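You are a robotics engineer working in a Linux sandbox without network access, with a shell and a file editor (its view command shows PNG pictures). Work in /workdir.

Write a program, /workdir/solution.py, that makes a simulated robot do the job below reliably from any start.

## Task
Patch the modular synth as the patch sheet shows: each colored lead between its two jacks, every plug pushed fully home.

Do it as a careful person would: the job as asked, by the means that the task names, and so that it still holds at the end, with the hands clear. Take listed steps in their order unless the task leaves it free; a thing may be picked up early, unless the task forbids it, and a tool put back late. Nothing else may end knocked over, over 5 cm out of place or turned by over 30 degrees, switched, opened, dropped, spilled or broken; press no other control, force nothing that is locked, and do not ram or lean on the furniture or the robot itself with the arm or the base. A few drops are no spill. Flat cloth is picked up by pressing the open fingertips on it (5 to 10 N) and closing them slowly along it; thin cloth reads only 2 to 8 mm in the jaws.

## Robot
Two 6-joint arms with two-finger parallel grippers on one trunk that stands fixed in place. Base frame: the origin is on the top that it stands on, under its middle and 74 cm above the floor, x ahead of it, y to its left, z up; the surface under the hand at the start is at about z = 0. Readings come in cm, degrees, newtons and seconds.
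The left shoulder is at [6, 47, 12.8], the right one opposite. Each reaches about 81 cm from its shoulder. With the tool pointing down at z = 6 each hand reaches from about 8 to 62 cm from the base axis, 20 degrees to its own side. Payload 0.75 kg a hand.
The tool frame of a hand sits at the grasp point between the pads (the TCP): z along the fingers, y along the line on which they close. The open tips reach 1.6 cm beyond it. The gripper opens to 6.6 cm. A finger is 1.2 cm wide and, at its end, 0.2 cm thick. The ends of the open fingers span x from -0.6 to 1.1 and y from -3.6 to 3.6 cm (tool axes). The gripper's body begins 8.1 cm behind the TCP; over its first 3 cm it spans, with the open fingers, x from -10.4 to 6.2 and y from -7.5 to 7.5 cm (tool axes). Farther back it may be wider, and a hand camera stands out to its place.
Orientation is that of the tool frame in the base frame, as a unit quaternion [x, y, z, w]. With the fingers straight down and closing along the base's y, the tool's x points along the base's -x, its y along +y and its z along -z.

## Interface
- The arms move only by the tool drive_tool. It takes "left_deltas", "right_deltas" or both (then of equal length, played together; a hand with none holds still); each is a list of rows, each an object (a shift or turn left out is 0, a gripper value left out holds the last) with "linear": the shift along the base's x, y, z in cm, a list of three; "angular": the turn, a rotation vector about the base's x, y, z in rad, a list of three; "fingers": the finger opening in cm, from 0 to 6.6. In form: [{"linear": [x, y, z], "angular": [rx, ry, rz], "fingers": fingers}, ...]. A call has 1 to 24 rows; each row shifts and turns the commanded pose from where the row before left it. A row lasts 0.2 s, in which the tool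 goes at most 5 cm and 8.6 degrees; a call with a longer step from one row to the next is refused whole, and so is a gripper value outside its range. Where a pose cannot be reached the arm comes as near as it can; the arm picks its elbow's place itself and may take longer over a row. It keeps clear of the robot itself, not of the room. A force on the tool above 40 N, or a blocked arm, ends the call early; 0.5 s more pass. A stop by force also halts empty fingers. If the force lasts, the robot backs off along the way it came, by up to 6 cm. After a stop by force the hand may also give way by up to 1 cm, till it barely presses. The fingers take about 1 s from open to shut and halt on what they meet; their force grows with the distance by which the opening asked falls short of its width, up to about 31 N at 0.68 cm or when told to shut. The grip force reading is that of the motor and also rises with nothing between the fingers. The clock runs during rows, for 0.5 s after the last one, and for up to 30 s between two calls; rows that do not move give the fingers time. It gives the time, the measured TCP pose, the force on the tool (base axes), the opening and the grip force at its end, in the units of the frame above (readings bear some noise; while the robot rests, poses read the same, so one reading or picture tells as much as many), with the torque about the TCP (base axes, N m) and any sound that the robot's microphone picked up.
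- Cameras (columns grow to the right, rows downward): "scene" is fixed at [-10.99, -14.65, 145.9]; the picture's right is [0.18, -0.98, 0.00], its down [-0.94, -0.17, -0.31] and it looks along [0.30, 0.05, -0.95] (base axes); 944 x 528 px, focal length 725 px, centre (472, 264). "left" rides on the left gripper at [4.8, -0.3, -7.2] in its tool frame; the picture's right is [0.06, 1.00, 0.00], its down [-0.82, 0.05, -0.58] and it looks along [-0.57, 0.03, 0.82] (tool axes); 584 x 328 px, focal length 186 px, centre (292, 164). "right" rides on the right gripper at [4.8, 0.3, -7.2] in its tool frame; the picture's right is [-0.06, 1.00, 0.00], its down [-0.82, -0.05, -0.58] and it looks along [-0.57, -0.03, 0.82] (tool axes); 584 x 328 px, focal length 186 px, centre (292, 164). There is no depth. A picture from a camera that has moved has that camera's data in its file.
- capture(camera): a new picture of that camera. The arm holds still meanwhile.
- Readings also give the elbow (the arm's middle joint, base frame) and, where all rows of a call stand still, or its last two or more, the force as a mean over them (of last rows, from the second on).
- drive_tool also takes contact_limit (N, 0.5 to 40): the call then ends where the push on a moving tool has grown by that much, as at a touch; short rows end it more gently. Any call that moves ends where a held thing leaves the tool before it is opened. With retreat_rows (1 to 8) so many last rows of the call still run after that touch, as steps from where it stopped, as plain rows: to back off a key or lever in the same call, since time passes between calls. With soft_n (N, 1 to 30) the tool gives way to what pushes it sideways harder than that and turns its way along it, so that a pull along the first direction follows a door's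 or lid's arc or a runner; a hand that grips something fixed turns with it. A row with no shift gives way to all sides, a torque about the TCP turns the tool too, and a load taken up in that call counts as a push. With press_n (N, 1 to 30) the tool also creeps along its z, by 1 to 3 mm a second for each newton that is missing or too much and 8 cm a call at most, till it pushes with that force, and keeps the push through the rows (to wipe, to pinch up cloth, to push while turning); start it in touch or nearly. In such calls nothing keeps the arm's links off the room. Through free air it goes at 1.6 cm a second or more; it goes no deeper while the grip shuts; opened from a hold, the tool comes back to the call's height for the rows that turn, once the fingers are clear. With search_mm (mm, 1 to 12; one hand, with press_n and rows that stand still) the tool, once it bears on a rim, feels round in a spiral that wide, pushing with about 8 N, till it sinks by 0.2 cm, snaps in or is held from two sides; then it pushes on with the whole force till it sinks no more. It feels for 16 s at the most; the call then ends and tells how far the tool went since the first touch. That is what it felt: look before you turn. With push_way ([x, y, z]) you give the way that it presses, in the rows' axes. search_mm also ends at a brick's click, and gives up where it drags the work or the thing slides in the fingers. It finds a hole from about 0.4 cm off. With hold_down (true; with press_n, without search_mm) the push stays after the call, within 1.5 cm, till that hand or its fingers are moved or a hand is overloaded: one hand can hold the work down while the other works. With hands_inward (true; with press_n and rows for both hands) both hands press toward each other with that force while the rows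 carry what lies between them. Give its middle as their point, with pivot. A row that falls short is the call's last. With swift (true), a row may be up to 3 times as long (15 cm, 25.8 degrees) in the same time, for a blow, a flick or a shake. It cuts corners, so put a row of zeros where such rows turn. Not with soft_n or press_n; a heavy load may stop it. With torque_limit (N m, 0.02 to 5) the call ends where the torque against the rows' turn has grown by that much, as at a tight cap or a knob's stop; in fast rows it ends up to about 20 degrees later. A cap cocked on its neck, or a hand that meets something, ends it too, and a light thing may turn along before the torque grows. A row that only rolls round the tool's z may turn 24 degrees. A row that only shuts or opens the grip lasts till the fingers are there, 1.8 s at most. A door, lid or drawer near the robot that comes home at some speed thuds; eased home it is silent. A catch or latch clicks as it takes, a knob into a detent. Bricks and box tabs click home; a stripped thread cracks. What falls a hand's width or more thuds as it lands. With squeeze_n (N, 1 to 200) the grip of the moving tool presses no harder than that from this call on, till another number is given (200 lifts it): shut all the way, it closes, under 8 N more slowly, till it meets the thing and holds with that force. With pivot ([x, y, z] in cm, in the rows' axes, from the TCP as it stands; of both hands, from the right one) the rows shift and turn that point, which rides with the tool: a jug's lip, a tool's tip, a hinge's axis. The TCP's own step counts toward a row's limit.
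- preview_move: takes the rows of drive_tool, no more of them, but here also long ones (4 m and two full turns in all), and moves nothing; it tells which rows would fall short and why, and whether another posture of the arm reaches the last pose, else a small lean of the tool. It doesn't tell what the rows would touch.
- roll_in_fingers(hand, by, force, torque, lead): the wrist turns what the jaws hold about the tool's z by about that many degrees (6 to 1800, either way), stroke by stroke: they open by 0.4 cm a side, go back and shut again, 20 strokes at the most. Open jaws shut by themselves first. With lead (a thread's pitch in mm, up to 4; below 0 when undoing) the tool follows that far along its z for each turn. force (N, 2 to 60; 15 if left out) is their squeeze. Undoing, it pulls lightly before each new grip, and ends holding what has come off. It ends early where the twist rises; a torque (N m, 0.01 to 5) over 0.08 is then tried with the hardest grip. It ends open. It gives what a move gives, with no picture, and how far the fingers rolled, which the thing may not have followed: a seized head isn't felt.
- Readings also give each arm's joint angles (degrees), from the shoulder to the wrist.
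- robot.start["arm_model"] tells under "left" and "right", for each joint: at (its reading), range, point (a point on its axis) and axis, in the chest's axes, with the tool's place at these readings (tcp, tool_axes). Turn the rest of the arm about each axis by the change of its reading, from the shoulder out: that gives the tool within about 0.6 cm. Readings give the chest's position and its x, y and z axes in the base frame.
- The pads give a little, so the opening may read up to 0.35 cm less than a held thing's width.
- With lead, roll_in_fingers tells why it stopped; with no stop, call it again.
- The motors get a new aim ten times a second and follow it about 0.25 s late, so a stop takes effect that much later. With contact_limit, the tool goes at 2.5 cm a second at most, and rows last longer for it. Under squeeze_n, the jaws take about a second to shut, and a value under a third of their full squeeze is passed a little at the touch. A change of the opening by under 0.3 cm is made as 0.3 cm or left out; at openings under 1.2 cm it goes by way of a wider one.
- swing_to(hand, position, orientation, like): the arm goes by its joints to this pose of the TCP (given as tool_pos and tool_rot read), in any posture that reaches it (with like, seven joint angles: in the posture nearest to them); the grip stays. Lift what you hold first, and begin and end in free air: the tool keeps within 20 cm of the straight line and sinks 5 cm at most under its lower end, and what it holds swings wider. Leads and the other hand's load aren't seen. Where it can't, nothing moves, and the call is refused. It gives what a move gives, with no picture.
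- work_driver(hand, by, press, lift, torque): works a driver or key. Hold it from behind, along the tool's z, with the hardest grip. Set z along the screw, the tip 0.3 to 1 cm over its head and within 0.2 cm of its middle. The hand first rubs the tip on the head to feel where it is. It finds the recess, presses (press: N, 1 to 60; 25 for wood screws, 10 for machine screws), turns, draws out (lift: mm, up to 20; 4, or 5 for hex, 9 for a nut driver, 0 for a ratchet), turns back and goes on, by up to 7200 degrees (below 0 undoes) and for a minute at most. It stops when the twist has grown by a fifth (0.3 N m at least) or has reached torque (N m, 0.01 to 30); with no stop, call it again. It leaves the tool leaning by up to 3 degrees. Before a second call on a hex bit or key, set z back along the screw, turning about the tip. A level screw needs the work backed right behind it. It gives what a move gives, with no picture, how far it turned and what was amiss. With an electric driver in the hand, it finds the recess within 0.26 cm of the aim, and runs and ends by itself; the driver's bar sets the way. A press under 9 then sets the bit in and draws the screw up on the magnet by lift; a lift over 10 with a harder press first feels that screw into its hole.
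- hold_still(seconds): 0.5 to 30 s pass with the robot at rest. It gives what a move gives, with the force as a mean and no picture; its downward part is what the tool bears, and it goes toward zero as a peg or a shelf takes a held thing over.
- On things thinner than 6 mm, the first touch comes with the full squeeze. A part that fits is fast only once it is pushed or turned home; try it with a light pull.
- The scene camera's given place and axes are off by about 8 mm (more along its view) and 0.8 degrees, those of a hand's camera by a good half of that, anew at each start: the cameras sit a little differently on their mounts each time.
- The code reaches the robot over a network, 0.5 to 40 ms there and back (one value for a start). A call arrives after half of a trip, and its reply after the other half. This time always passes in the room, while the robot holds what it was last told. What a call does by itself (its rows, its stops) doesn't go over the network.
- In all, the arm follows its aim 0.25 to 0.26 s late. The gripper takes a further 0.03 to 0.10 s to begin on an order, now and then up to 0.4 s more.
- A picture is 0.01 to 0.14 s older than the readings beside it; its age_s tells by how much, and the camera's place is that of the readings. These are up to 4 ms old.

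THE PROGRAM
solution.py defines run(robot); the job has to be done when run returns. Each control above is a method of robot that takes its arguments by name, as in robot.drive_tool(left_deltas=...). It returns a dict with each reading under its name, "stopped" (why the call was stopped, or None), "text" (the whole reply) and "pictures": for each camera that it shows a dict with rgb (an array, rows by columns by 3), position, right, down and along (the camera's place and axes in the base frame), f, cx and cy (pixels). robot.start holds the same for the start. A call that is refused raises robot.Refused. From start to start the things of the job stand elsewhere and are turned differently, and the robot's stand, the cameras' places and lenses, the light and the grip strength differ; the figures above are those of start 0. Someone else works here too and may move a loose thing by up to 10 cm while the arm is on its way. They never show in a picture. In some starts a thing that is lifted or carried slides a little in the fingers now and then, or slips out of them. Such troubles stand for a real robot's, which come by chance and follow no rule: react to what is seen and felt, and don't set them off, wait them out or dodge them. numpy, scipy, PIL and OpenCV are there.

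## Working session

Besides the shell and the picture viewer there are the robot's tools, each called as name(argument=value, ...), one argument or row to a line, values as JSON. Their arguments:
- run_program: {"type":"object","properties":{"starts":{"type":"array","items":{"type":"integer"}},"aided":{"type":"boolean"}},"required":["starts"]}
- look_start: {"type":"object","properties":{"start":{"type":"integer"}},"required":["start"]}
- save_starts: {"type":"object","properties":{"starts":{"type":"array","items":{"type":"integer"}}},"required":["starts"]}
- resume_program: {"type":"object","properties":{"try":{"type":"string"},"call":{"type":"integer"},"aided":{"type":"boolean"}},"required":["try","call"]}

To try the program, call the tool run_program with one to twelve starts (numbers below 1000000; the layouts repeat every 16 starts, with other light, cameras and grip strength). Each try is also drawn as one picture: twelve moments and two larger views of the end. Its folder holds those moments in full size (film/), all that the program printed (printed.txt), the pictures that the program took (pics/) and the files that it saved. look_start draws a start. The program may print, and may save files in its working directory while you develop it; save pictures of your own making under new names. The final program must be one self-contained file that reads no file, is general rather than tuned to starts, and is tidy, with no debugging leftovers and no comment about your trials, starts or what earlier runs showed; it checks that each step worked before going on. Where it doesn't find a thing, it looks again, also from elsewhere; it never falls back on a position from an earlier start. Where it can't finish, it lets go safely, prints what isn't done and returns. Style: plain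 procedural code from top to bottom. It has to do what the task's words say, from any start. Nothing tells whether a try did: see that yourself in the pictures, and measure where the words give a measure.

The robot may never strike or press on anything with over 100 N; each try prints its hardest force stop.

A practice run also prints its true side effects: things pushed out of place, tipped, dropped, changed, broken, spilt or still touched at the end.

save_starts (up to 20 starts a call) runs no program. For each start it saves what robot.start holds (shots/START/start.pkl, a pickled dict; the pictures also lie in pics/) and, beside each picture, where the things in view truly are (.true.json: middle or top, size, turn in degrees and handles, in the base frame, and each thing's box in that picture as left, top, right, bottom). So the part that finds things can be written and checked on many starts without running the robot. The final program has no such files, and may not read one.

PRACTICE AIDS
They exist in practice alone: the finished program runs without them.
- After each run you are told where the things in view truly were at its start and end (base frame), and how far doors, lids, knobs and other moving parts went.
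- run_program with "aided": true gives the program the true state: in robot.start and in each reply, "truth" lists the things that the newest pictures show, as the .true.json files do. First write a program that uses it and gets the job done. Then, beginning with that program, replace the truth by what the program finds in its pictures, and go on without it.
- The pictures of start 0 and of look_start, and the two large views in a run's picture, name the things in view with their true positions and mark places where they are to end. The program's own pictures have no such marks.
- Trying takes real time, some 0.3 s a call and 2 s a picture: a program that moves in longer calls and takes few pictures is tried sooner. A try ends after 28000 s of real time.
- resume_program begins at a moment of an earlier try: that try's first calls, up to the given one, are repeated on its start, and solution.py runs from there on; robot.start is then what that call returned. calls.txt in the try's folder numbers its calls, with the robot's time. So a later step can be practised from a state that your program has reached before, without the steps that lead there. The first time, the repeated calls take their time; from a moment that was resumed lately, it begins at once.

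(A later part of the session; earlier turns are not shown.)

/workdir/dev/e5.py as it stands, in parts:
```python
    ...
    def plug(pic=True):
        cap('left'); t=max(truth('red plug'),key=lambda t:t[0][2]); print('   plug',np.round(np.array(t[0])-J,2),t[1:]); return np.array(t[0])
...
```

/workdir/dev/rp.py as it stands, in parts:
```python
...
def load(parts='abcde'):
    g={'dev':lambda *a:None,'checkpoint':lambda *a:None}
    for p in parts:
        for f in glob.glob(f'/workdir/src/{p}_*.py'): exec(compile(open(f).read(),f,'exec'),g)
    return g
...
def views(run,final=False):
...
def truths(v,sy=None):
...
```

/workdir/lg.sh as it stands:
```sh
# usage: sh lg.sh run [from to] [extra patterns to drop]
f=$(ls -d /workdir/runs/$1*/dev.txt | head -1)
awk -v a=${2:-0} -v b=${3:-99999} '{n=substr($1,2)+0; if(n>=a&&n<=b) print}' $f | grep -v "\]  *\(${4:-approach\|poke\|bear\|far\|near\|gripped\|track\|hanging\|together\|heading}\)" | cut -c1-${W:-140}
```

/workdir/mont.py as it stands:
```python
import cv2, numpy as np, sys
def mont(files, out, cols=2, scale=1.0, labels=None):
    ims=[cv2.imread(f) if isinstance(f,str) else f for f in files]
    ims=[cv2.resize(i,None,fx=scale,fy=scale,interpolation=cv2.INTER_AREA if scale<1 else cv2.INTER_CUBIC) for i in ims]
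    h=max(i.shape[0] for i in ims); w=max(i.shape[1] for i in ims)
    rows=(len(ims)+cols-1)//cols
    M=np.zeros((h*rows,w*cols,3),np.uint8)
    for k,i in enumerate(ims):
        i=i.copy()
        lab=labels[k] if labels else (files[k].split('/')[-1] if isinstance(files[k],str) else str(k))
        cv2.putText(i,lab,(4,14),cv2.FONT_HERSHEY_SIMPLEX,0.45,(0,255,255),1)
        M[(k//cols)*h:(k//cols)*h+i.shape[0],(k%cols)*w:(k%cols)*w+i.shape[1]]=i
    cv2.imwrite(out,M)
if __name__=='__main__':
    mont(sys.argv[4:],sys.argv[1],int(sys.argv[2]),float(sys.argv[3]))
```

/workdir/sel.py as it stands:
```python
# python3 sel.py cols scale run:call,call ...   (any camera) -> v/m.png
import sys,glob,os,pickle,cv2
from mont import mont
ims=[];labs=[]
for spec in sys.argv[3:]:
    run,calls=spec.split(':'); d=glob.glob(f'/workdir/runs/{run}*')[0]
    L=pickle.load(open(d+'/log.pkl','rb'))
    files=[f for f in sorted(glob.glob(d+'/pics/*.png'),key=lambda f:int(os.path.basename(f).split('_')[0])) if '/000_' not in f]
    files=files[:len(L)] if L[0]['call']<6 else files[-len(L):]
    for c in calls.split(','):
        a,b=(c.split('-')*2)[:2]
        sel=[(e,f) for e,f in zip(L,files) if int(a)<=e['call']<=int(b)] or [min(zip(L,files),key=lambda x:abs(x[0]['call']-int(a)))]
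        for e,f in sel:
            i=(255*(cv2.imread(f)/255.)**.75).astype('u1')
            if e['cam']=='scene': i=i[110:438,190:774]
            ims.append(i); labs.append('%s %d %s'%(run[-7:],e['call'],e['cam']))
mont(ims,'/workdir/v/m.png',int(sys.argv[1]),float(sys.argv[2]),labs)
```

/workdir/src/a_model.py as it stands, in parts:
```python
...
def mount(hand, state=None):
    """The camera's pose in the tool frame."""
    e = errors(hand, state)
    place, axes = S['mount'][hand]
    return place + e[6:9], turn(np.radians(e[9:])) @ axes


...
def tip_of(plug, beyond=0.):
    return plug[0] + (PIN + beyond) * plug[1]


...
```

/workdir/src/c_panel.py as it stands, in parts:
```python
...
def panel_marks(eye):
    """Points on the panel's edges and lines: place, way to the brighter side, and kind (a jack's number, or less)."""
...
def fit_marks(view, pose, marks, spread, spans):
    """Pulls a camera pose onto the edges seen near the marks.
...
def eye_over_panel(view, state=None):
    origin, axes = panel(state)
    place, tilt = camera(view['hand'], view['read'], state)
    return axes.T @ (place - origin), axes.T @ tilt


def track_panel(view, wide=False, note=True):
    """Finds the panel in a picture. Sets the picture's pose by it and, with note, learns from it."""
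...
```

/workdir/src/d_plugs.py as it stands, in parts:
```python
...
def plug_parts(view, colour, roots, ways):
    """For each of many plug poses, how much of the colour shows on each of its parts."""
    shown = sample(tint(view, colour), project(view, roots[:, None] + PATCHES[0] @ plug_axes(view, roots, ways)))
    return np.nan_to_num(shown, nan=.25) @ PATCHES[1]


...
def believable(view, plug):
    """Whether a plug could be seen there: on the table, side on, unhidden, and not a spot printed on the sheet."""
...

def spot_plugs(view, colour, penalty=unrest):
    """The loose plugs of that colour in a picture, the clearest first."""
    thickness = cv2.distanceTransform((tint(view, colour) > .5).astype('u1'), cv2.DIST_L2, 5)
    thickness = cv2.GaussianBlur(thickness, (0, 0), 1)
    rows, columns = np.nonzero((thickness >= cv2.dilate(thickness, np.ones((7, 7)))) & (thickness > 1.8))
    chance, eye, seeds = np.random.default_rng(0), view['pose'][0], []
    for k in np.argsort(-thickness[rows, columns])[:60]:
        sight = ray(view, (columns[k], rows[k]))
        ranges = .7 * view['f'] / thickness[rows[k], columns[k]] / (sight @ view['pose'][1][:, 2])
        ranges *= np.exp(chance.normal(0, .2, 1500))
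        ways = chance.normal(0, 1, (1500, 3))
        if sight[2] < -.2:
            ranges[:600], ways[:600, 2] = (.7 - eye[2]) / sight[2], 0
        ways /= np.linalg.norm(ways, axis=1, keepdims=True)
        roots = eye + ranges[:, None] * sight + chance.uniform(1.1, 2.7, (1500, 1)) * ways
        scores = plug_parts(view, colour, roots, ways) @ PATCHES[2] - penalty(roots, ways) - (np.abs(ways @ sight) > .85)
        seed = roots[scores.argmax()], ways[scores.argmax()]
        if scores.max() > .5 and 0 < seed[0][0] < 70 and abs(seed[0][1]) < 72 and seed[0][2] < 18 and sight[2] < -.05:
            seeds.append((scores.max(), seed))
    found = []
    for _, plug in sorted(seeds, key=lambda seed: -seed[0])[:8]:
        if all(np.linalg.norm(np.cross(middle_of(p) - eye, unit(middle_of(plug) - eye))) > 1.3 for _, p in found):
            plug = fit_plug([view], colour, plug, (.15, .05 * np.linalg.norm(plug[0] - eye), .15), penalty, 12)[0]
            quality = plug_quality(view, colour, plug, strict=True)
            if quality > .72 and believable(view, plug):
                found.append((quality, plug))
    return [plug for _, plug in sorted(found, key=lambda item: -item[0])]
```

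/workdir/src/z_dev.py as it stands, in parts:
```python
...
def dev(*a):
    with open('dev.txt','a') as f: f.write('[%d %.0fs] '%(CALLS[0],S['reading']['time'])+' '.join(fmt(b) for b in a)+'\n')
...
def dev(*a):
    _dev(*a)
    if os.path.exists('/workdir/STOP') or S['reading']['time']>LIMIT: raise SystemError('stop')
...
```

View /workdir/v/m.png

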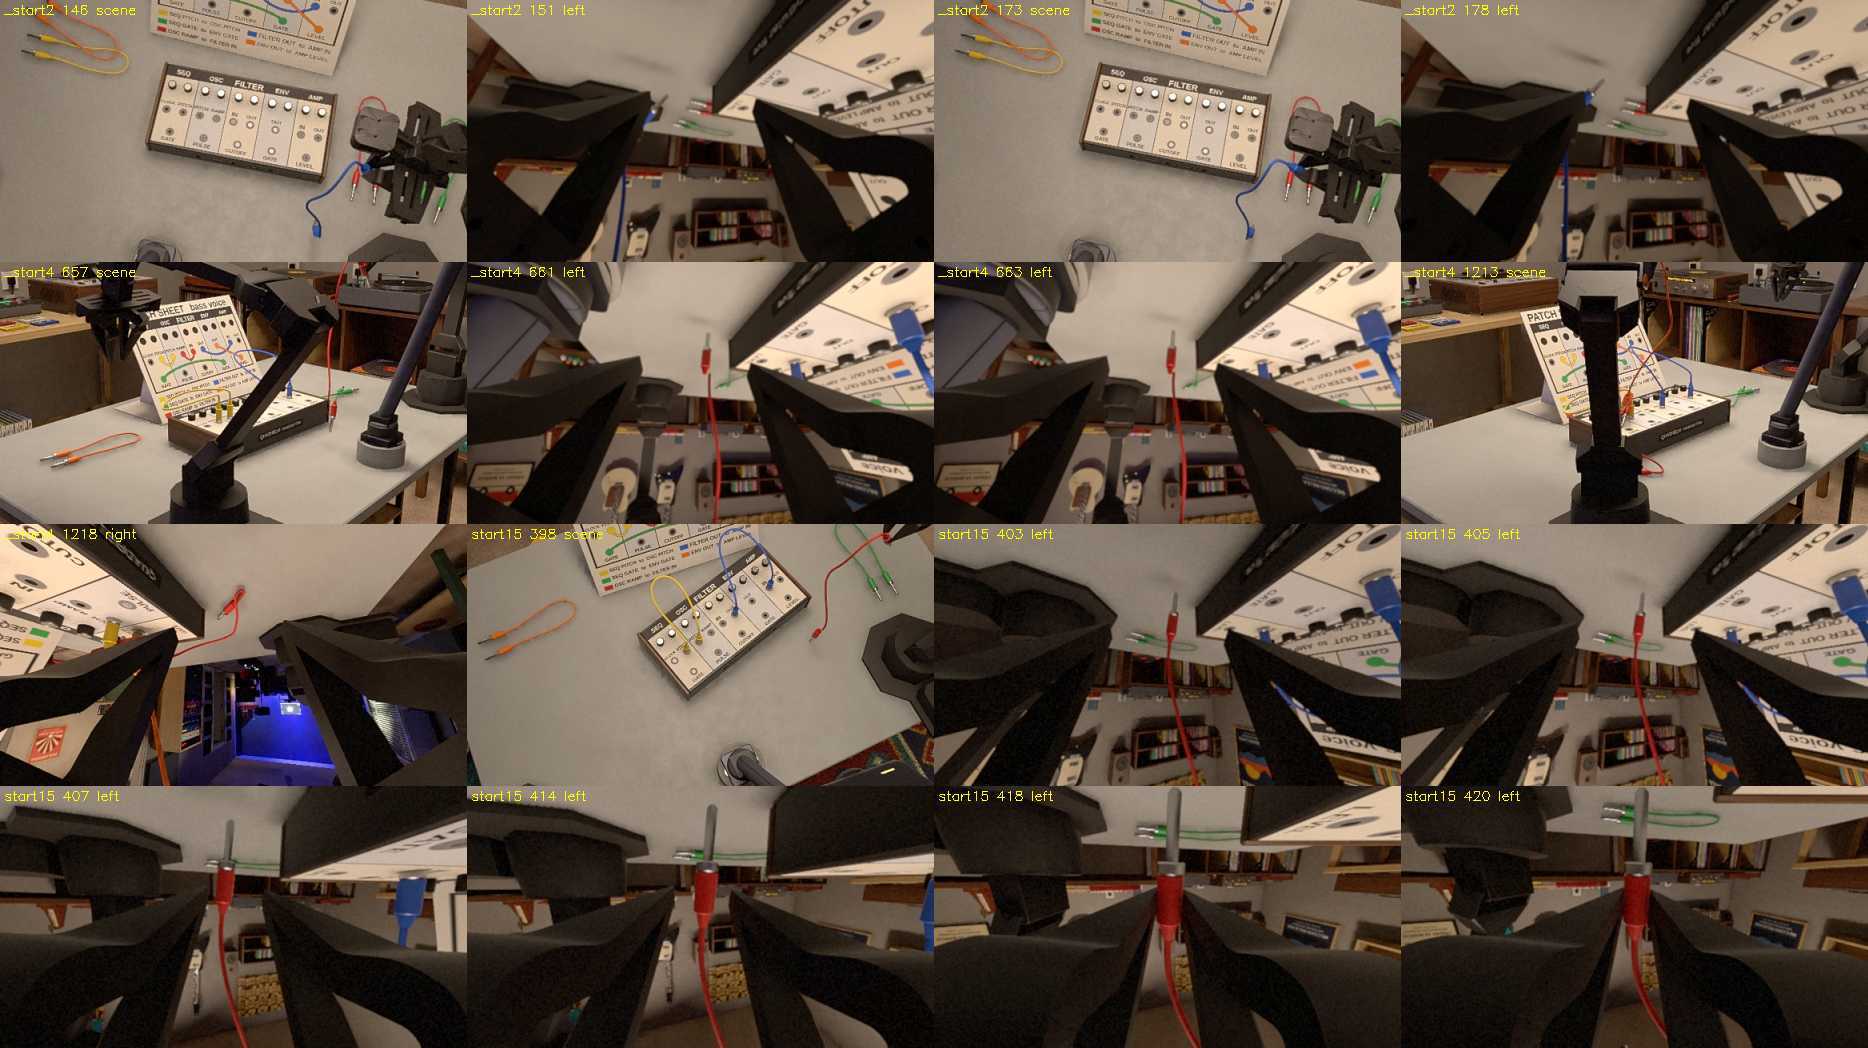

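```bash
cd /workdir; python3 t30.py 026_start15 | cut -c1-150 | tail -15 | head -14; W=120 sh lg.sh 026_start15 817 850 'far' | head -30;  W=150 sh lg.sh 026_start4 372 392 'track'; python3 sel.py 4 .8 026_start15:826-845 026_start4:374-392
```

```text
249 r OSC PITCH True root true-jack [-0.15 -0.03  3.5 ] true-est [-0.03 -0.02 -0.02] seen-kin tip [ 0.04 -0.06 -0.01] tilt est 0 true 1 
283 l SEQ PITCH True root true-jack [-0.07 -0.1   3.4 ] true-est [ 0.1  -0.05 -0.02] seen-kin tip [-0.01  0.01  0.01] tilt est 0 true 2 
806 r AMP LEVEL True root true-jack [ 0.08 -0.16  3.4 ] true-est [ 0.17 -0.11 -0.01] seen-kin tip [-0.01 -0.04  0.  ] tilt est 0 true 1 
834 l ENV OUT True root true-jack [-0.02  0.11  4.  ] true-est [0.07 0.02 0.  ] seen-kin tip [ 0.02 -0.03  0.  ] tilt est 0 true 1 MISS
866 l ENV OUT True root true-jack [-0.08  0.03  3.6 ] true-est [0.06 0.02 0.02] seen-kin tip [ 0.02  0.01 -0.05] tilt est 0 true 2 MISS
905 l ENV OUT True root true-jack [-0.3   0.08  3.7 ] true-est [0.06 0.09 0.04] seen-kin tip [0.04 0.01 0.04] tilt est 0 true 0 MISS
927 l ENV OUT True root true-jack [ 0.14 -0.02  3.7 ] true-est [ 0.06  0.05 -0.  ] seen-kin tip [0.03 0.02 0.04] tilt est 0 true 2 MISS
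947 l ENV OUT True root true-jack [-0.44  0.06  3.3 ] true-est [0.08 0.08 0.04] seen-kin tip [-0.   -0.08 -0.04] tilt est 0 true 1 MISS
967 l ENV OUT True root true-jack [0.62 0.1  3.6 ] true-est [ 0.38  0.06 -0.04] seen-kin tip [-0.   -0.01 -0.02] tilt est 0 true 2 MISS
1010 l ENV OUT True root true-jack [0.25 0.28 3.2 ] true-est [ 0.39  0.04 -0.05] seen-kin tip [ 0.    0.02 -0.04] tilt est 0 true 3 MISS
1047 l ENV OUT True root true-jack [0.31 0.35 3.4 ] true-est [ 0.35  0.07 -0.14] seen-kin tip [-0.02  0.02 -0.04] tilt est 0 true 3 MISS
1076 l ENV OUT True root true-jack [-0.24  0.16  3.5 ] true-est [ 0.09  0.04 -0.02] seen-kin tip [ 0.   -0.02  0.05] tilt est 0 true 0 MISS
1095 l ENV OUT True root true-jack [ 0.35 -0.07  3.4 ] true-est [ 0.33  0.   -0.04] seen-kin tip [ 0.03 -0.02  0.11] tilt est 0 true 2 MISS
1135 l ENV OUT True root true-jack [-0.17  0.23  3.1 ] true-est [ 0.42  0.08 -0.1 ] seen-kin tip [-0.02 -0.04 -0.08] tilt est 1 true 4 MISS
[817 1290s] == checkpoint orange ['left'] ['ENV OUT']
[817 1290s] heading left ENV OUT (27.80 -50.77 0.56)
[823 1298s]       track False 3 0.76 [0.04 0.09 0.09] [ 0.02 -0.02  0.13]
[825 1299s]       track False 2 0.73 [-0.01  0.09 -0.01] [ 0.17 -0.    0.12]
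[827 1301s]       track False 3 0.81 [0.05 0.04 0.04] [0.08 0.05 0.09]
[829 1302s]       track False 2 0.77 [ 0.04  0.05 -0.02] [0.12 0.17 0.13]
[829 1302s]    in hand left [-0.04  0.02  1.04] 32.61 -0.01 1.00 1.23
[834 1307s]       track False 4 0.80 [0.03 0.03 0.01] [0.   0.11 0.01]
[834 1307s]    approach [0.09 0.02 0.9 ] [-0.01 -0.04  0.  ]
[834 1307s]    poke [0.1  0.05 0.9 ] (0.00 3.40 5.10)
[835 1308s]    poke [ 0.25 -0.03  0.77] (2.40 -0.70 5.10)
[836 1309s]    poke [ 0.29 -0.05  0.7 ] (2.00 -0.30 6.00)
[837 1310s]    poke [ 0.28 -0.16  0.67] (1.70 -0.60 7.60)
[840 1313s]       track False 3 0.78 [0.02 0.05 0.06] [0.03 0.06 0.06]
[842 1314s]       track False 2 0.76 [-0.02  0.06  0.07] [0.07 0.06 0.06]
[844 1316s]       track False 3 0.79 [-0.07  0.03 -0.  ] [0.06 0.02 0.06]
[846 1317s]       track False 2 0.77 [-0.    0.05  0.02] [0.08 0.02 0.06]
[846 1317s]    in hand left [-0.05  0.1   1.08] 32.30 -0.03 1.00 1.23
[373 448s]    in hand left [-0.02 -0.02  0.93] 31.03 0.02 1.00 1.23
[375 455s] laid down left [16.44 31.08  6.17]
[378 462s] == checkpoint yellow [] ['SEQ PITCH']
[378 462s] pick right ([29.19 15.02  7.4 ] [-0. -0. -1.]) (0.00 35 [-0.98 -0.2   0.  ])
[380 467s]    far ([29.57 15.18  8.34] [ 0.25  0.03 -0.97]) 1.00
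[380 467s] pick right ([29.57 15.18  8.34] [ 0.25  0.03 -0.97]) (1.60 35 [-0.85 -0.52  0.  ])
[382 469s]    far ([28.8  14.87  8.51] [ 0.26  0.11 -0.96]) 1.00
[385 471s]    near ([29.64 15.35  8.26] [ 0.17  0.06 -0.98]) 1.00
[386 473s] pick right ([28.8  14.87  8.51] [ 0.26  0.11 -0.96]) (0.80 35 [-0.4  -0.92  0.  ])
[388 475s]    far ([29.1  14.86  8.51] [ 0.14  0.21 -0.97]) 1.00
```

View /workdir/v/m.png

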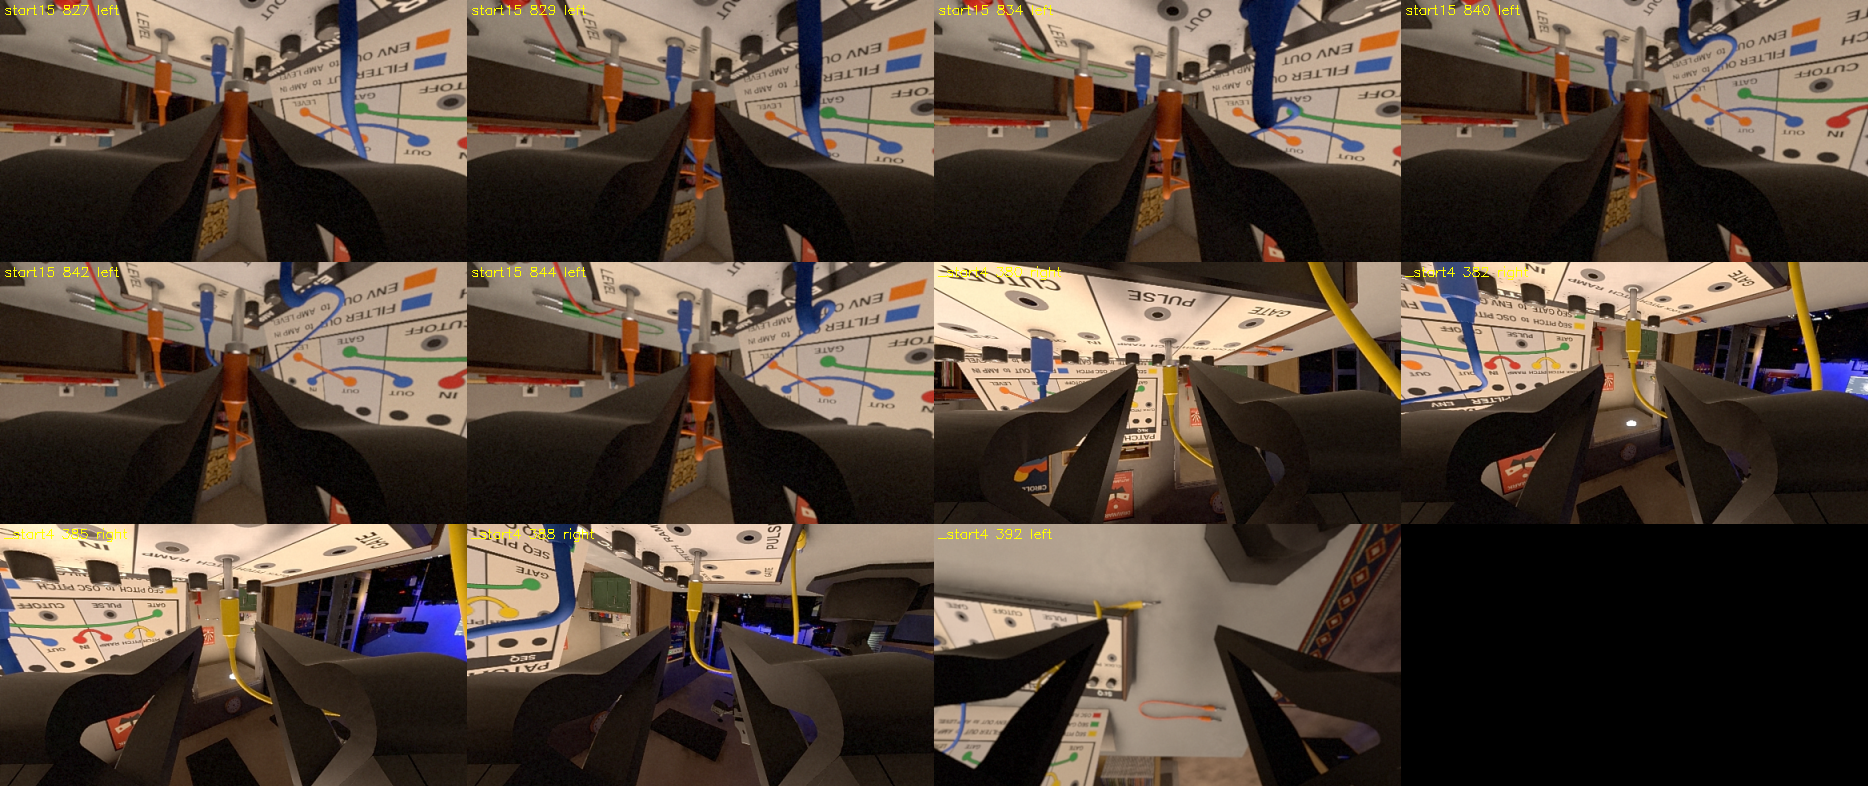

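```bash
cd /workdir; python3 sm.py 026_start3 | tail -32 | cut -c1-150; n=$(grep 'checkpoint inspect' runs/026_start3/dev.txt | head -1 | sed 's/\[//; s/ .*//'); echo $n; W=110 sh lg.sh 026_start3 $n $((n+36)) 'xx'; python3 sel.py 4 .8 026_start3:$n-$((n+30))
```

```text
77 124s blue L R v2: [R 38] IN
106 155s blue L v1: [L 31] IN
141 194s blue  v0: home:0.09 home:0.11
177 235s yellow  v2: srchL2 pickL [L 35]
193 257s yellow L v2: dangle hhhhh pickR [R 37]
222 305s yellow L R v2: [R 39] IN
266 351s yellow L v1: [L 36] IN
303 393s yellow  v0: home:0.08 home:0.10
343 438s red  v2: srchL0 srchL0 srchR0 srchR2 pickR [R 32]
371 474s red R v2: dangle hhh pickL [L 35]
393 513s red R L v2: [L 39] IN
426 548s red R v1: [R 34] IN
455 582s red  v0: home:0.07 home:0.11
487 620s orange  v2: srchL2 pickL [L 36]
502 640s orange L v2: dangle hhhh pickR pickR [R 36]
528 685s orange L R v2: [R 38] IN
557 717s orange L v1: [L 33] IN
592 755s orange  v0: home:0.10 home:0.11
629 798s green  v2: srchR2 pickR [R 37]
645 816s green R v2: dangle hh pickL [L 36]
664 849s green R L v2: [L 35] IN
691 878s green R v1: [R 32] IN
721 912s green  v0: home:0.10 home:0.13
757 952s inspect v0:
770 969s blue  v0: home:0.12 home:0.09
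779 984s yellow  v0: home:0.11 home:0.11
789 1002s orange  v0: home:0.13 home:0.08
798 1018s inspect v0:
811 1036s blue  v0: home:0.11 home:0.09
820 1051s yellow  v0: home:0.14 home:0.12
830 1069s orange  v0: home:0.11 home:0.09
839 1086s inspect v0:
757
[757 952s] == checkpoint inspect
[759 954s]       track False 4 0.74 [0.04 0.01 0.05] [ 0.08 -0.11 -0.05]
[759 954s]    stands SEQ GATE [ 0.02 -0.01  0.11] [ 0. -0. -1.] 1.00
[761 956s]       track False 9 0.75 [ 0.03 -0.   -0.01] [0.08 0.04 0.04]
[761 956s]    stands OSC RAMP [-0.02  0.02  0.1 ] [-0. -0. -1.] 1.00
[763 958s]       track False 10 0.79 [ 0.02 -0.01  0.06] [-0.05 -0.1  -0.08]
[763 958s]    stands FILTER IN [-0.    0.07  0.09] [-0.    0.04 -1.  ] 1.00
[765 959s]       track False 9 0.73 [ 0.01 -0.    0.04] [-0.09 -0.03  0.03]
[765 959s]    stands FILTER OUT [-0.04  0.02  0.07] [-0.02  0.   -1.  ] 1.00
[767 960s]       track False 9 0.80 [-0.01  0.04  0.02] [-0.05 -0.01 -0.04]
[767 960s]    stands ENV GATE [-0.01  0.03  0.08] [-0.01  0.02 -1.  ] 0.99
[770 969s]       track False 3 0.63 [-0.03  0.01 -0.07] [ 0.16 -0.14 -0.01]
[770 969s]    stands AMP LEVEL [0.07 0.05 0.12] [ 0.    0.01 -1.  ] 0.97
[770 969s] == checkpoint blue [] []
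[770 969s] heading right AMP IN (0.00 19.23 1.98)
[772 971s]       track False 8 0.66 [ 0.03 -0.01  0.  ] [ 0.01 -0.01 -0.03]
[772 971s]    stands AMP IN [0.08 0.07 0.12] [ 0.    0.01 -1.  ] 0.90
[773 973s] home AMP IN 0.12
[774 973s] heading left FILTER OUT (7.81 -10.77 0.88)
[777 982s]       track False 10 0.69 [-0.05 -0.    0.  ] [-0.02 -0.03 -0.02]
[777 982s]    stands FILTER OUT [-0.06  0.04  0.09] [-0.01  0.01 -1.  ] 1.00
[778 984s] home FILTER OUT 0.09
[779 984s] == checkpoint yellow [] []
[779 984s] heading left SEQ PITCH (8.03 -10.77 0.86)
[781 987s]       track False 10 0.70 [0.05 0.01 0.04] [-0.06  0.02  0.05]
[781 987s]    stands SEQ PITCH [ 0.03 -0.    0.11] [ 0.    0.01 -1.  ] 0.86
[782 989s] home SEQ PITCH 0.11
[783 989s] heading right OSC PITCH (20.28 34.23 0.53)
[787 1000s]       track False 8 0.73 [-0.06 -0.01 -0.03] [-0.03 -0.03 -0.02]
[787 1000s]    stands OSC PITCH [0.04 0.02 0.11] [ 0.01 -0.   -1.  ] 1.00
[788 1002s] home OSC PITCH 0.11
[789 1002s] == checkpoint orange [] []
[789 1002s] heading right AMP LEVEL (0.00 19.24 3.30)
[791 1006s]       track False 12 0.72 [ 0.   -0.01  0.03] [ 0.05  0.03 -0.08]
[791 1006s]    stands AMP LEVEL [0.02 0.01 0.13] [ 0.    0.01 -1.  ] 1.00
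[792 1007s] home AMP LEVEL 0.13
[793 1007s] heading left ENV OUT (0.00 -10.76 1.54)
```

View /workdir/v/m.png

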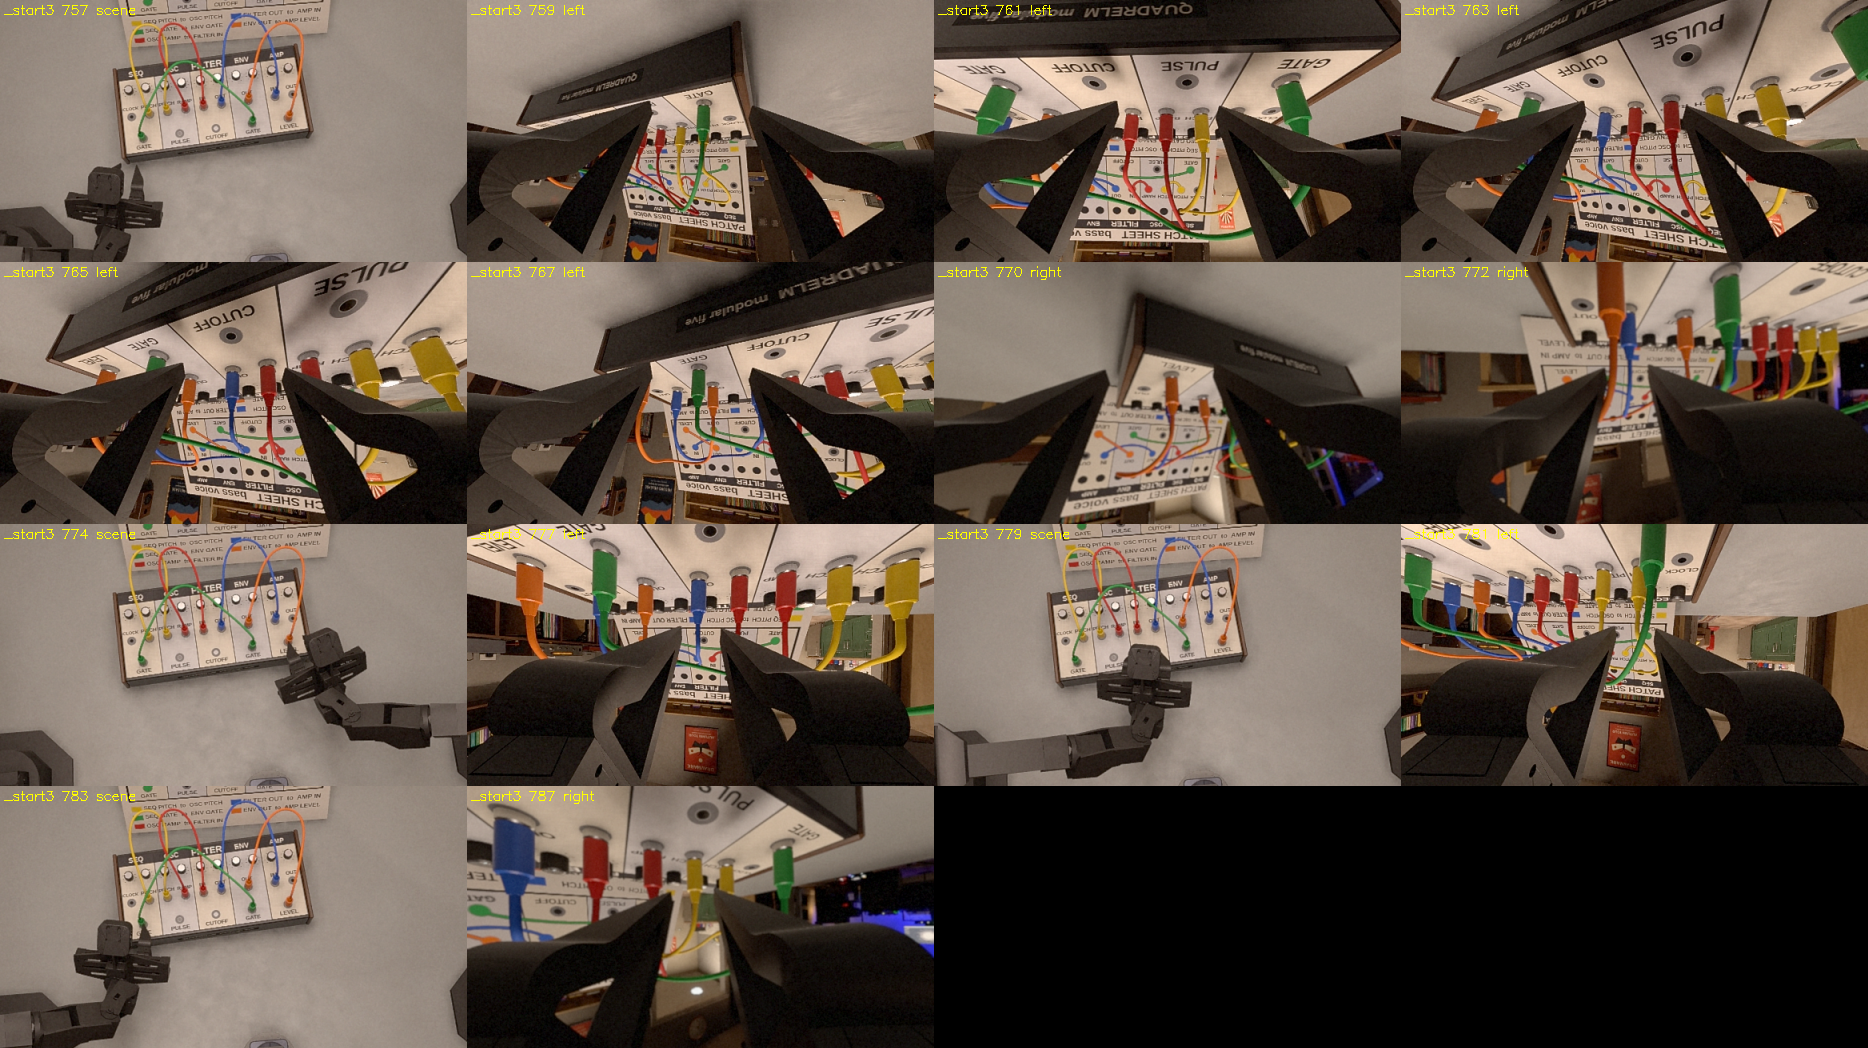

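```bash
cd /workdir; cat > t33.py <<'E'
import pickle,glob,sys,numpy as np
np.set_printoptions(suppress=True,precision=1)
for d in sorted(glob.glob('runs/02[0356]*')):
    try: L=pickle.load(open(d+'/log.pkl','rb'))
    except Exception: continue
    last={}
    for e in L:
        for t in e['truth'] or []:
            if t['name'].endswith('patch lead') or t['name'] in('modular synth','patch sheet'):
                c=np.array(t['centre']); n=t['name']
                if n in last and np.linalg.norm(c-last[n][0])>2.5 and last[n][0][2]<4.5 and c[2]<4.5 and (n.split()[0]!=e.get('colour') or not(e['held'] or last[n][2]) and e['call']-last[n][1]<5):
                    print(d[5:],n,last[n][1],'->',e['call'],last[n][0],c,'working on',e.get('colour'))
                last[n]=c,e['call'],bool(e['held'])
E
python3 t33.py | head -30
cat > t34.py <<'E'
from dev.rp import *
g=track_panel.__globals__
for v in views('026_start2'):
    if v['truth']: T=truths(v)
    if v['call'] in (110,112,114,116,121,127,77,79,83):
        ex=eye_over_panel(v); m=panel_marks(ex[0])
        pose,info,jacks,share=fit_marks(v,ex,m,.5,(.4,.3,.2,.2))
        tip=tip_of(v['log']['held'][v['hand']]); sight=mount(v['hand'])[1].T@(tip-mount(v['hand'])[0])
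        print(v['call'],'jacks',jacks,'share %.2f'%share,'dpos',pose[0]-ex[0],'dtip',pose[0]+pose[1]@sight-ex[0]-ex[1]@sight,'sd',np.sqrt(np.diag(np.linalg.inv(info+np.eye(6))))[:3],'f',v['f'])
    if v['call']>130: break
for v in views('026_start4'):
    if v['truth']: T=truths(v)
    if v['call'] in (661,663):
        src=open('src/d_plugs.py').read().replace("            if quality > .72 and","            print(plug,quality,plug_parts(view,colour,plug[0][None],plug[1][None]),believable(view,plug))\n            if quality > .72 and")
        exec(src,g); print(v['call'],g['spot_plugs'](v,'red',g['slant']),[t[1:] for t in T if t[0]=='red'])
    if v['call']>665: break
E
python3 t34.py
```

```text
020_start0 modular synth 677 -> 683 [31.3 -9.3  3.8] [27.6 -4.2  3.8] working on orange
023_start3 orange patch lead 669 -> 672 [41.8 40.1  0.5] [39.5 43.4  0.5] working on yellow
026_start2 blue patch lead 620 -> 623 [ 12.4 -32.    4.1] [ 10.8 -29.4   1.6] working on yellow
026_start2 blue patch lead 759 -> 761 [ 12.6 -30.1   1.9] [ 15.4 -31.7   1.6] working on yellow
026_start2 yellow patch lead 972 -> 978 [ 14.1 -27.9   1.9] [ 16.7 -27.    2. ] working on red
026_start3 orange patch lead 193 -> 196 [41.5 40.4  0.9] [39.1 43.7  0.6] working on yellow
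026_start4 green patch lead 655 -> 657 [ 36.7 -38.    2. ] [ 29.2 -25.    0.7] working on red
77 jacks 6 share 0.94 dpos [0.08 0.01 0.04] dtip [ 0.08 -0.    0.04] sd [0.08 0.05 0.07] f 186.4
79 jacks 8 share 0.92 dpos [ 0.06 -0.03  0.05] dtip [ 0.07 -0.05  0.06] sd [0.05 0.03 0.05] f 186.4
83 jacks 6 share 0.92 dpos [ 0.02 -0.03  0.01] dtip [ 0.02 -0.03  0.01] sd [0.05 0.03 0.04] f 186.4
110 jacks 0 share 0.15 dpos [-0.01 -0.17 -0.02] dtip [-0.01 -0.14 -0.03] sd [0.43 0.44 0.37] f 186.4
112 jacks 0 share 0.14 dpos [-0.23 -0.06  0.04] dtip [-0.24 -0.09  0.03] sd [0.32 0.29 0.32] f 186.4
114 jacks 0 share 0.16 dpos [-0.14 -0.13  0.1 ] dtip [-0.17 -0.12  0.06] sd [0.27 0.25 0.24] f 186.4
116 jacks 0 share 0.11 dpos [ 0.06 -0.32 -0.03] dtip [ 0.05 -0.33 -0.04] sd [0.21 0.28 0.18] f 186.4
121 jacks 0 share 0.12 dpos [-0.08  0.15  0.05] dtip [-0.08  0.15  0.05] sd [0.33 0.32 0.38] f 186.4
127 jacks 0 share 0.10 dpos [ 0.11 -0.01 -0.05] dtip [ 0.13 -0.01 -0.03] sd [0.25 0.35 0.19] f 186.4
(array([ 16.37, -14.43,   1.03]), array([-0.04,  0.42, -0.91])) 1.0 [[1.   0.93 0.   0.   0.  ]] False
(array([12.95, -3.25, 13.88]), array([-0.07, -0.53, -0.85])) 0.9927678942680358 [[0.99 0.94 0.03 0.   0.  ]] False
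(array([16.92, -4.14, 13.41]), array([-0.18, -0.38, -0.91])) 0.9 [[0.97 0.5  0.04 0.   0.  ]] False
(array([16.87, -4.  , 13.45]), array([-0.16, -0.39, -0.91])) 0.9 [[0.97 0.5  0.03 0.   0.  ]] False
(array([ 52.74, -32.31,  10.55]), array([-0.01, -0.55, -0.83])) 0.7449933283030987 [[0.93 0.96 0.28 0.56 0.06]] False
(array([ 15.78, -12.41,   2.43]), array([ 0.02,  0.22, -0.97])) 0.9944939812024434 [[0.99 0.75 0.   0.   0.  ]] True
661 [(array([ 15.78, -12.41,   2.43]), array([ 0.02,  0.22, -0.97]))] [(array([ 12.8 , -12.87,  37.3 ]), array([ 0.9 , -0.44,  0.  ]), 31), (array([15.3 , -8.07,  5.2 ]), array([0.28, 0.96, 0.  ]), 7)]
(array([ 15.62, -13.43,   1.3 ]), array([-0.05,  0.42, -0.9 ])) 0.9995814442634583 [[1.   0.93 0.   0.01 0.  ]] False
(array([13.37, -5.11, 13.39]), array([ 0.  , -0.58, -0.82])) 1.0 [[1.   0.94 0.07 0.   0.05]] False
(array([18.06, -6.93, 12.7 ]), array([-0.17, -0.45, -0.88])) 0.9591195662816365 [[0.96 0.83 0.13 0.14 0.  ]] False
(array([16.95, -4.51, 13.31]), array([-0.21, -0.36, -0.91])) 0.9 [[0.99 0.5  0.02 0.   0.  ]] False
(array([ 15.62, -13.41,   1.3 ]), array([-0.06,  0.43, -0.9 ])) 0.9995366136233013 [[1.   0.93 0.   0.02 0.  ]] False
(array([ 50.96, -30.75,  10.65]), array([ 0.01, -0.58, -0.82])) 0.6378824517130852 [[0.9  0.88 0.21 0.66 0.05]] False
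(array([ 24.5 , -53.72,  13.29]), array([ 0.93,  0.37, -0.05])) 0.8433150013287862 [[0.84 0.99 0.23 0.16 0.09]] False
663 [] [(array([ 12.8 , -12.97,  37.3 ]), array([ 0.9 , -0.44,  0.  ]), 31), (array([14.6 , -7.47,  5.3 ]), array([0.26, 0.97, 0.  ]), 6)]
```

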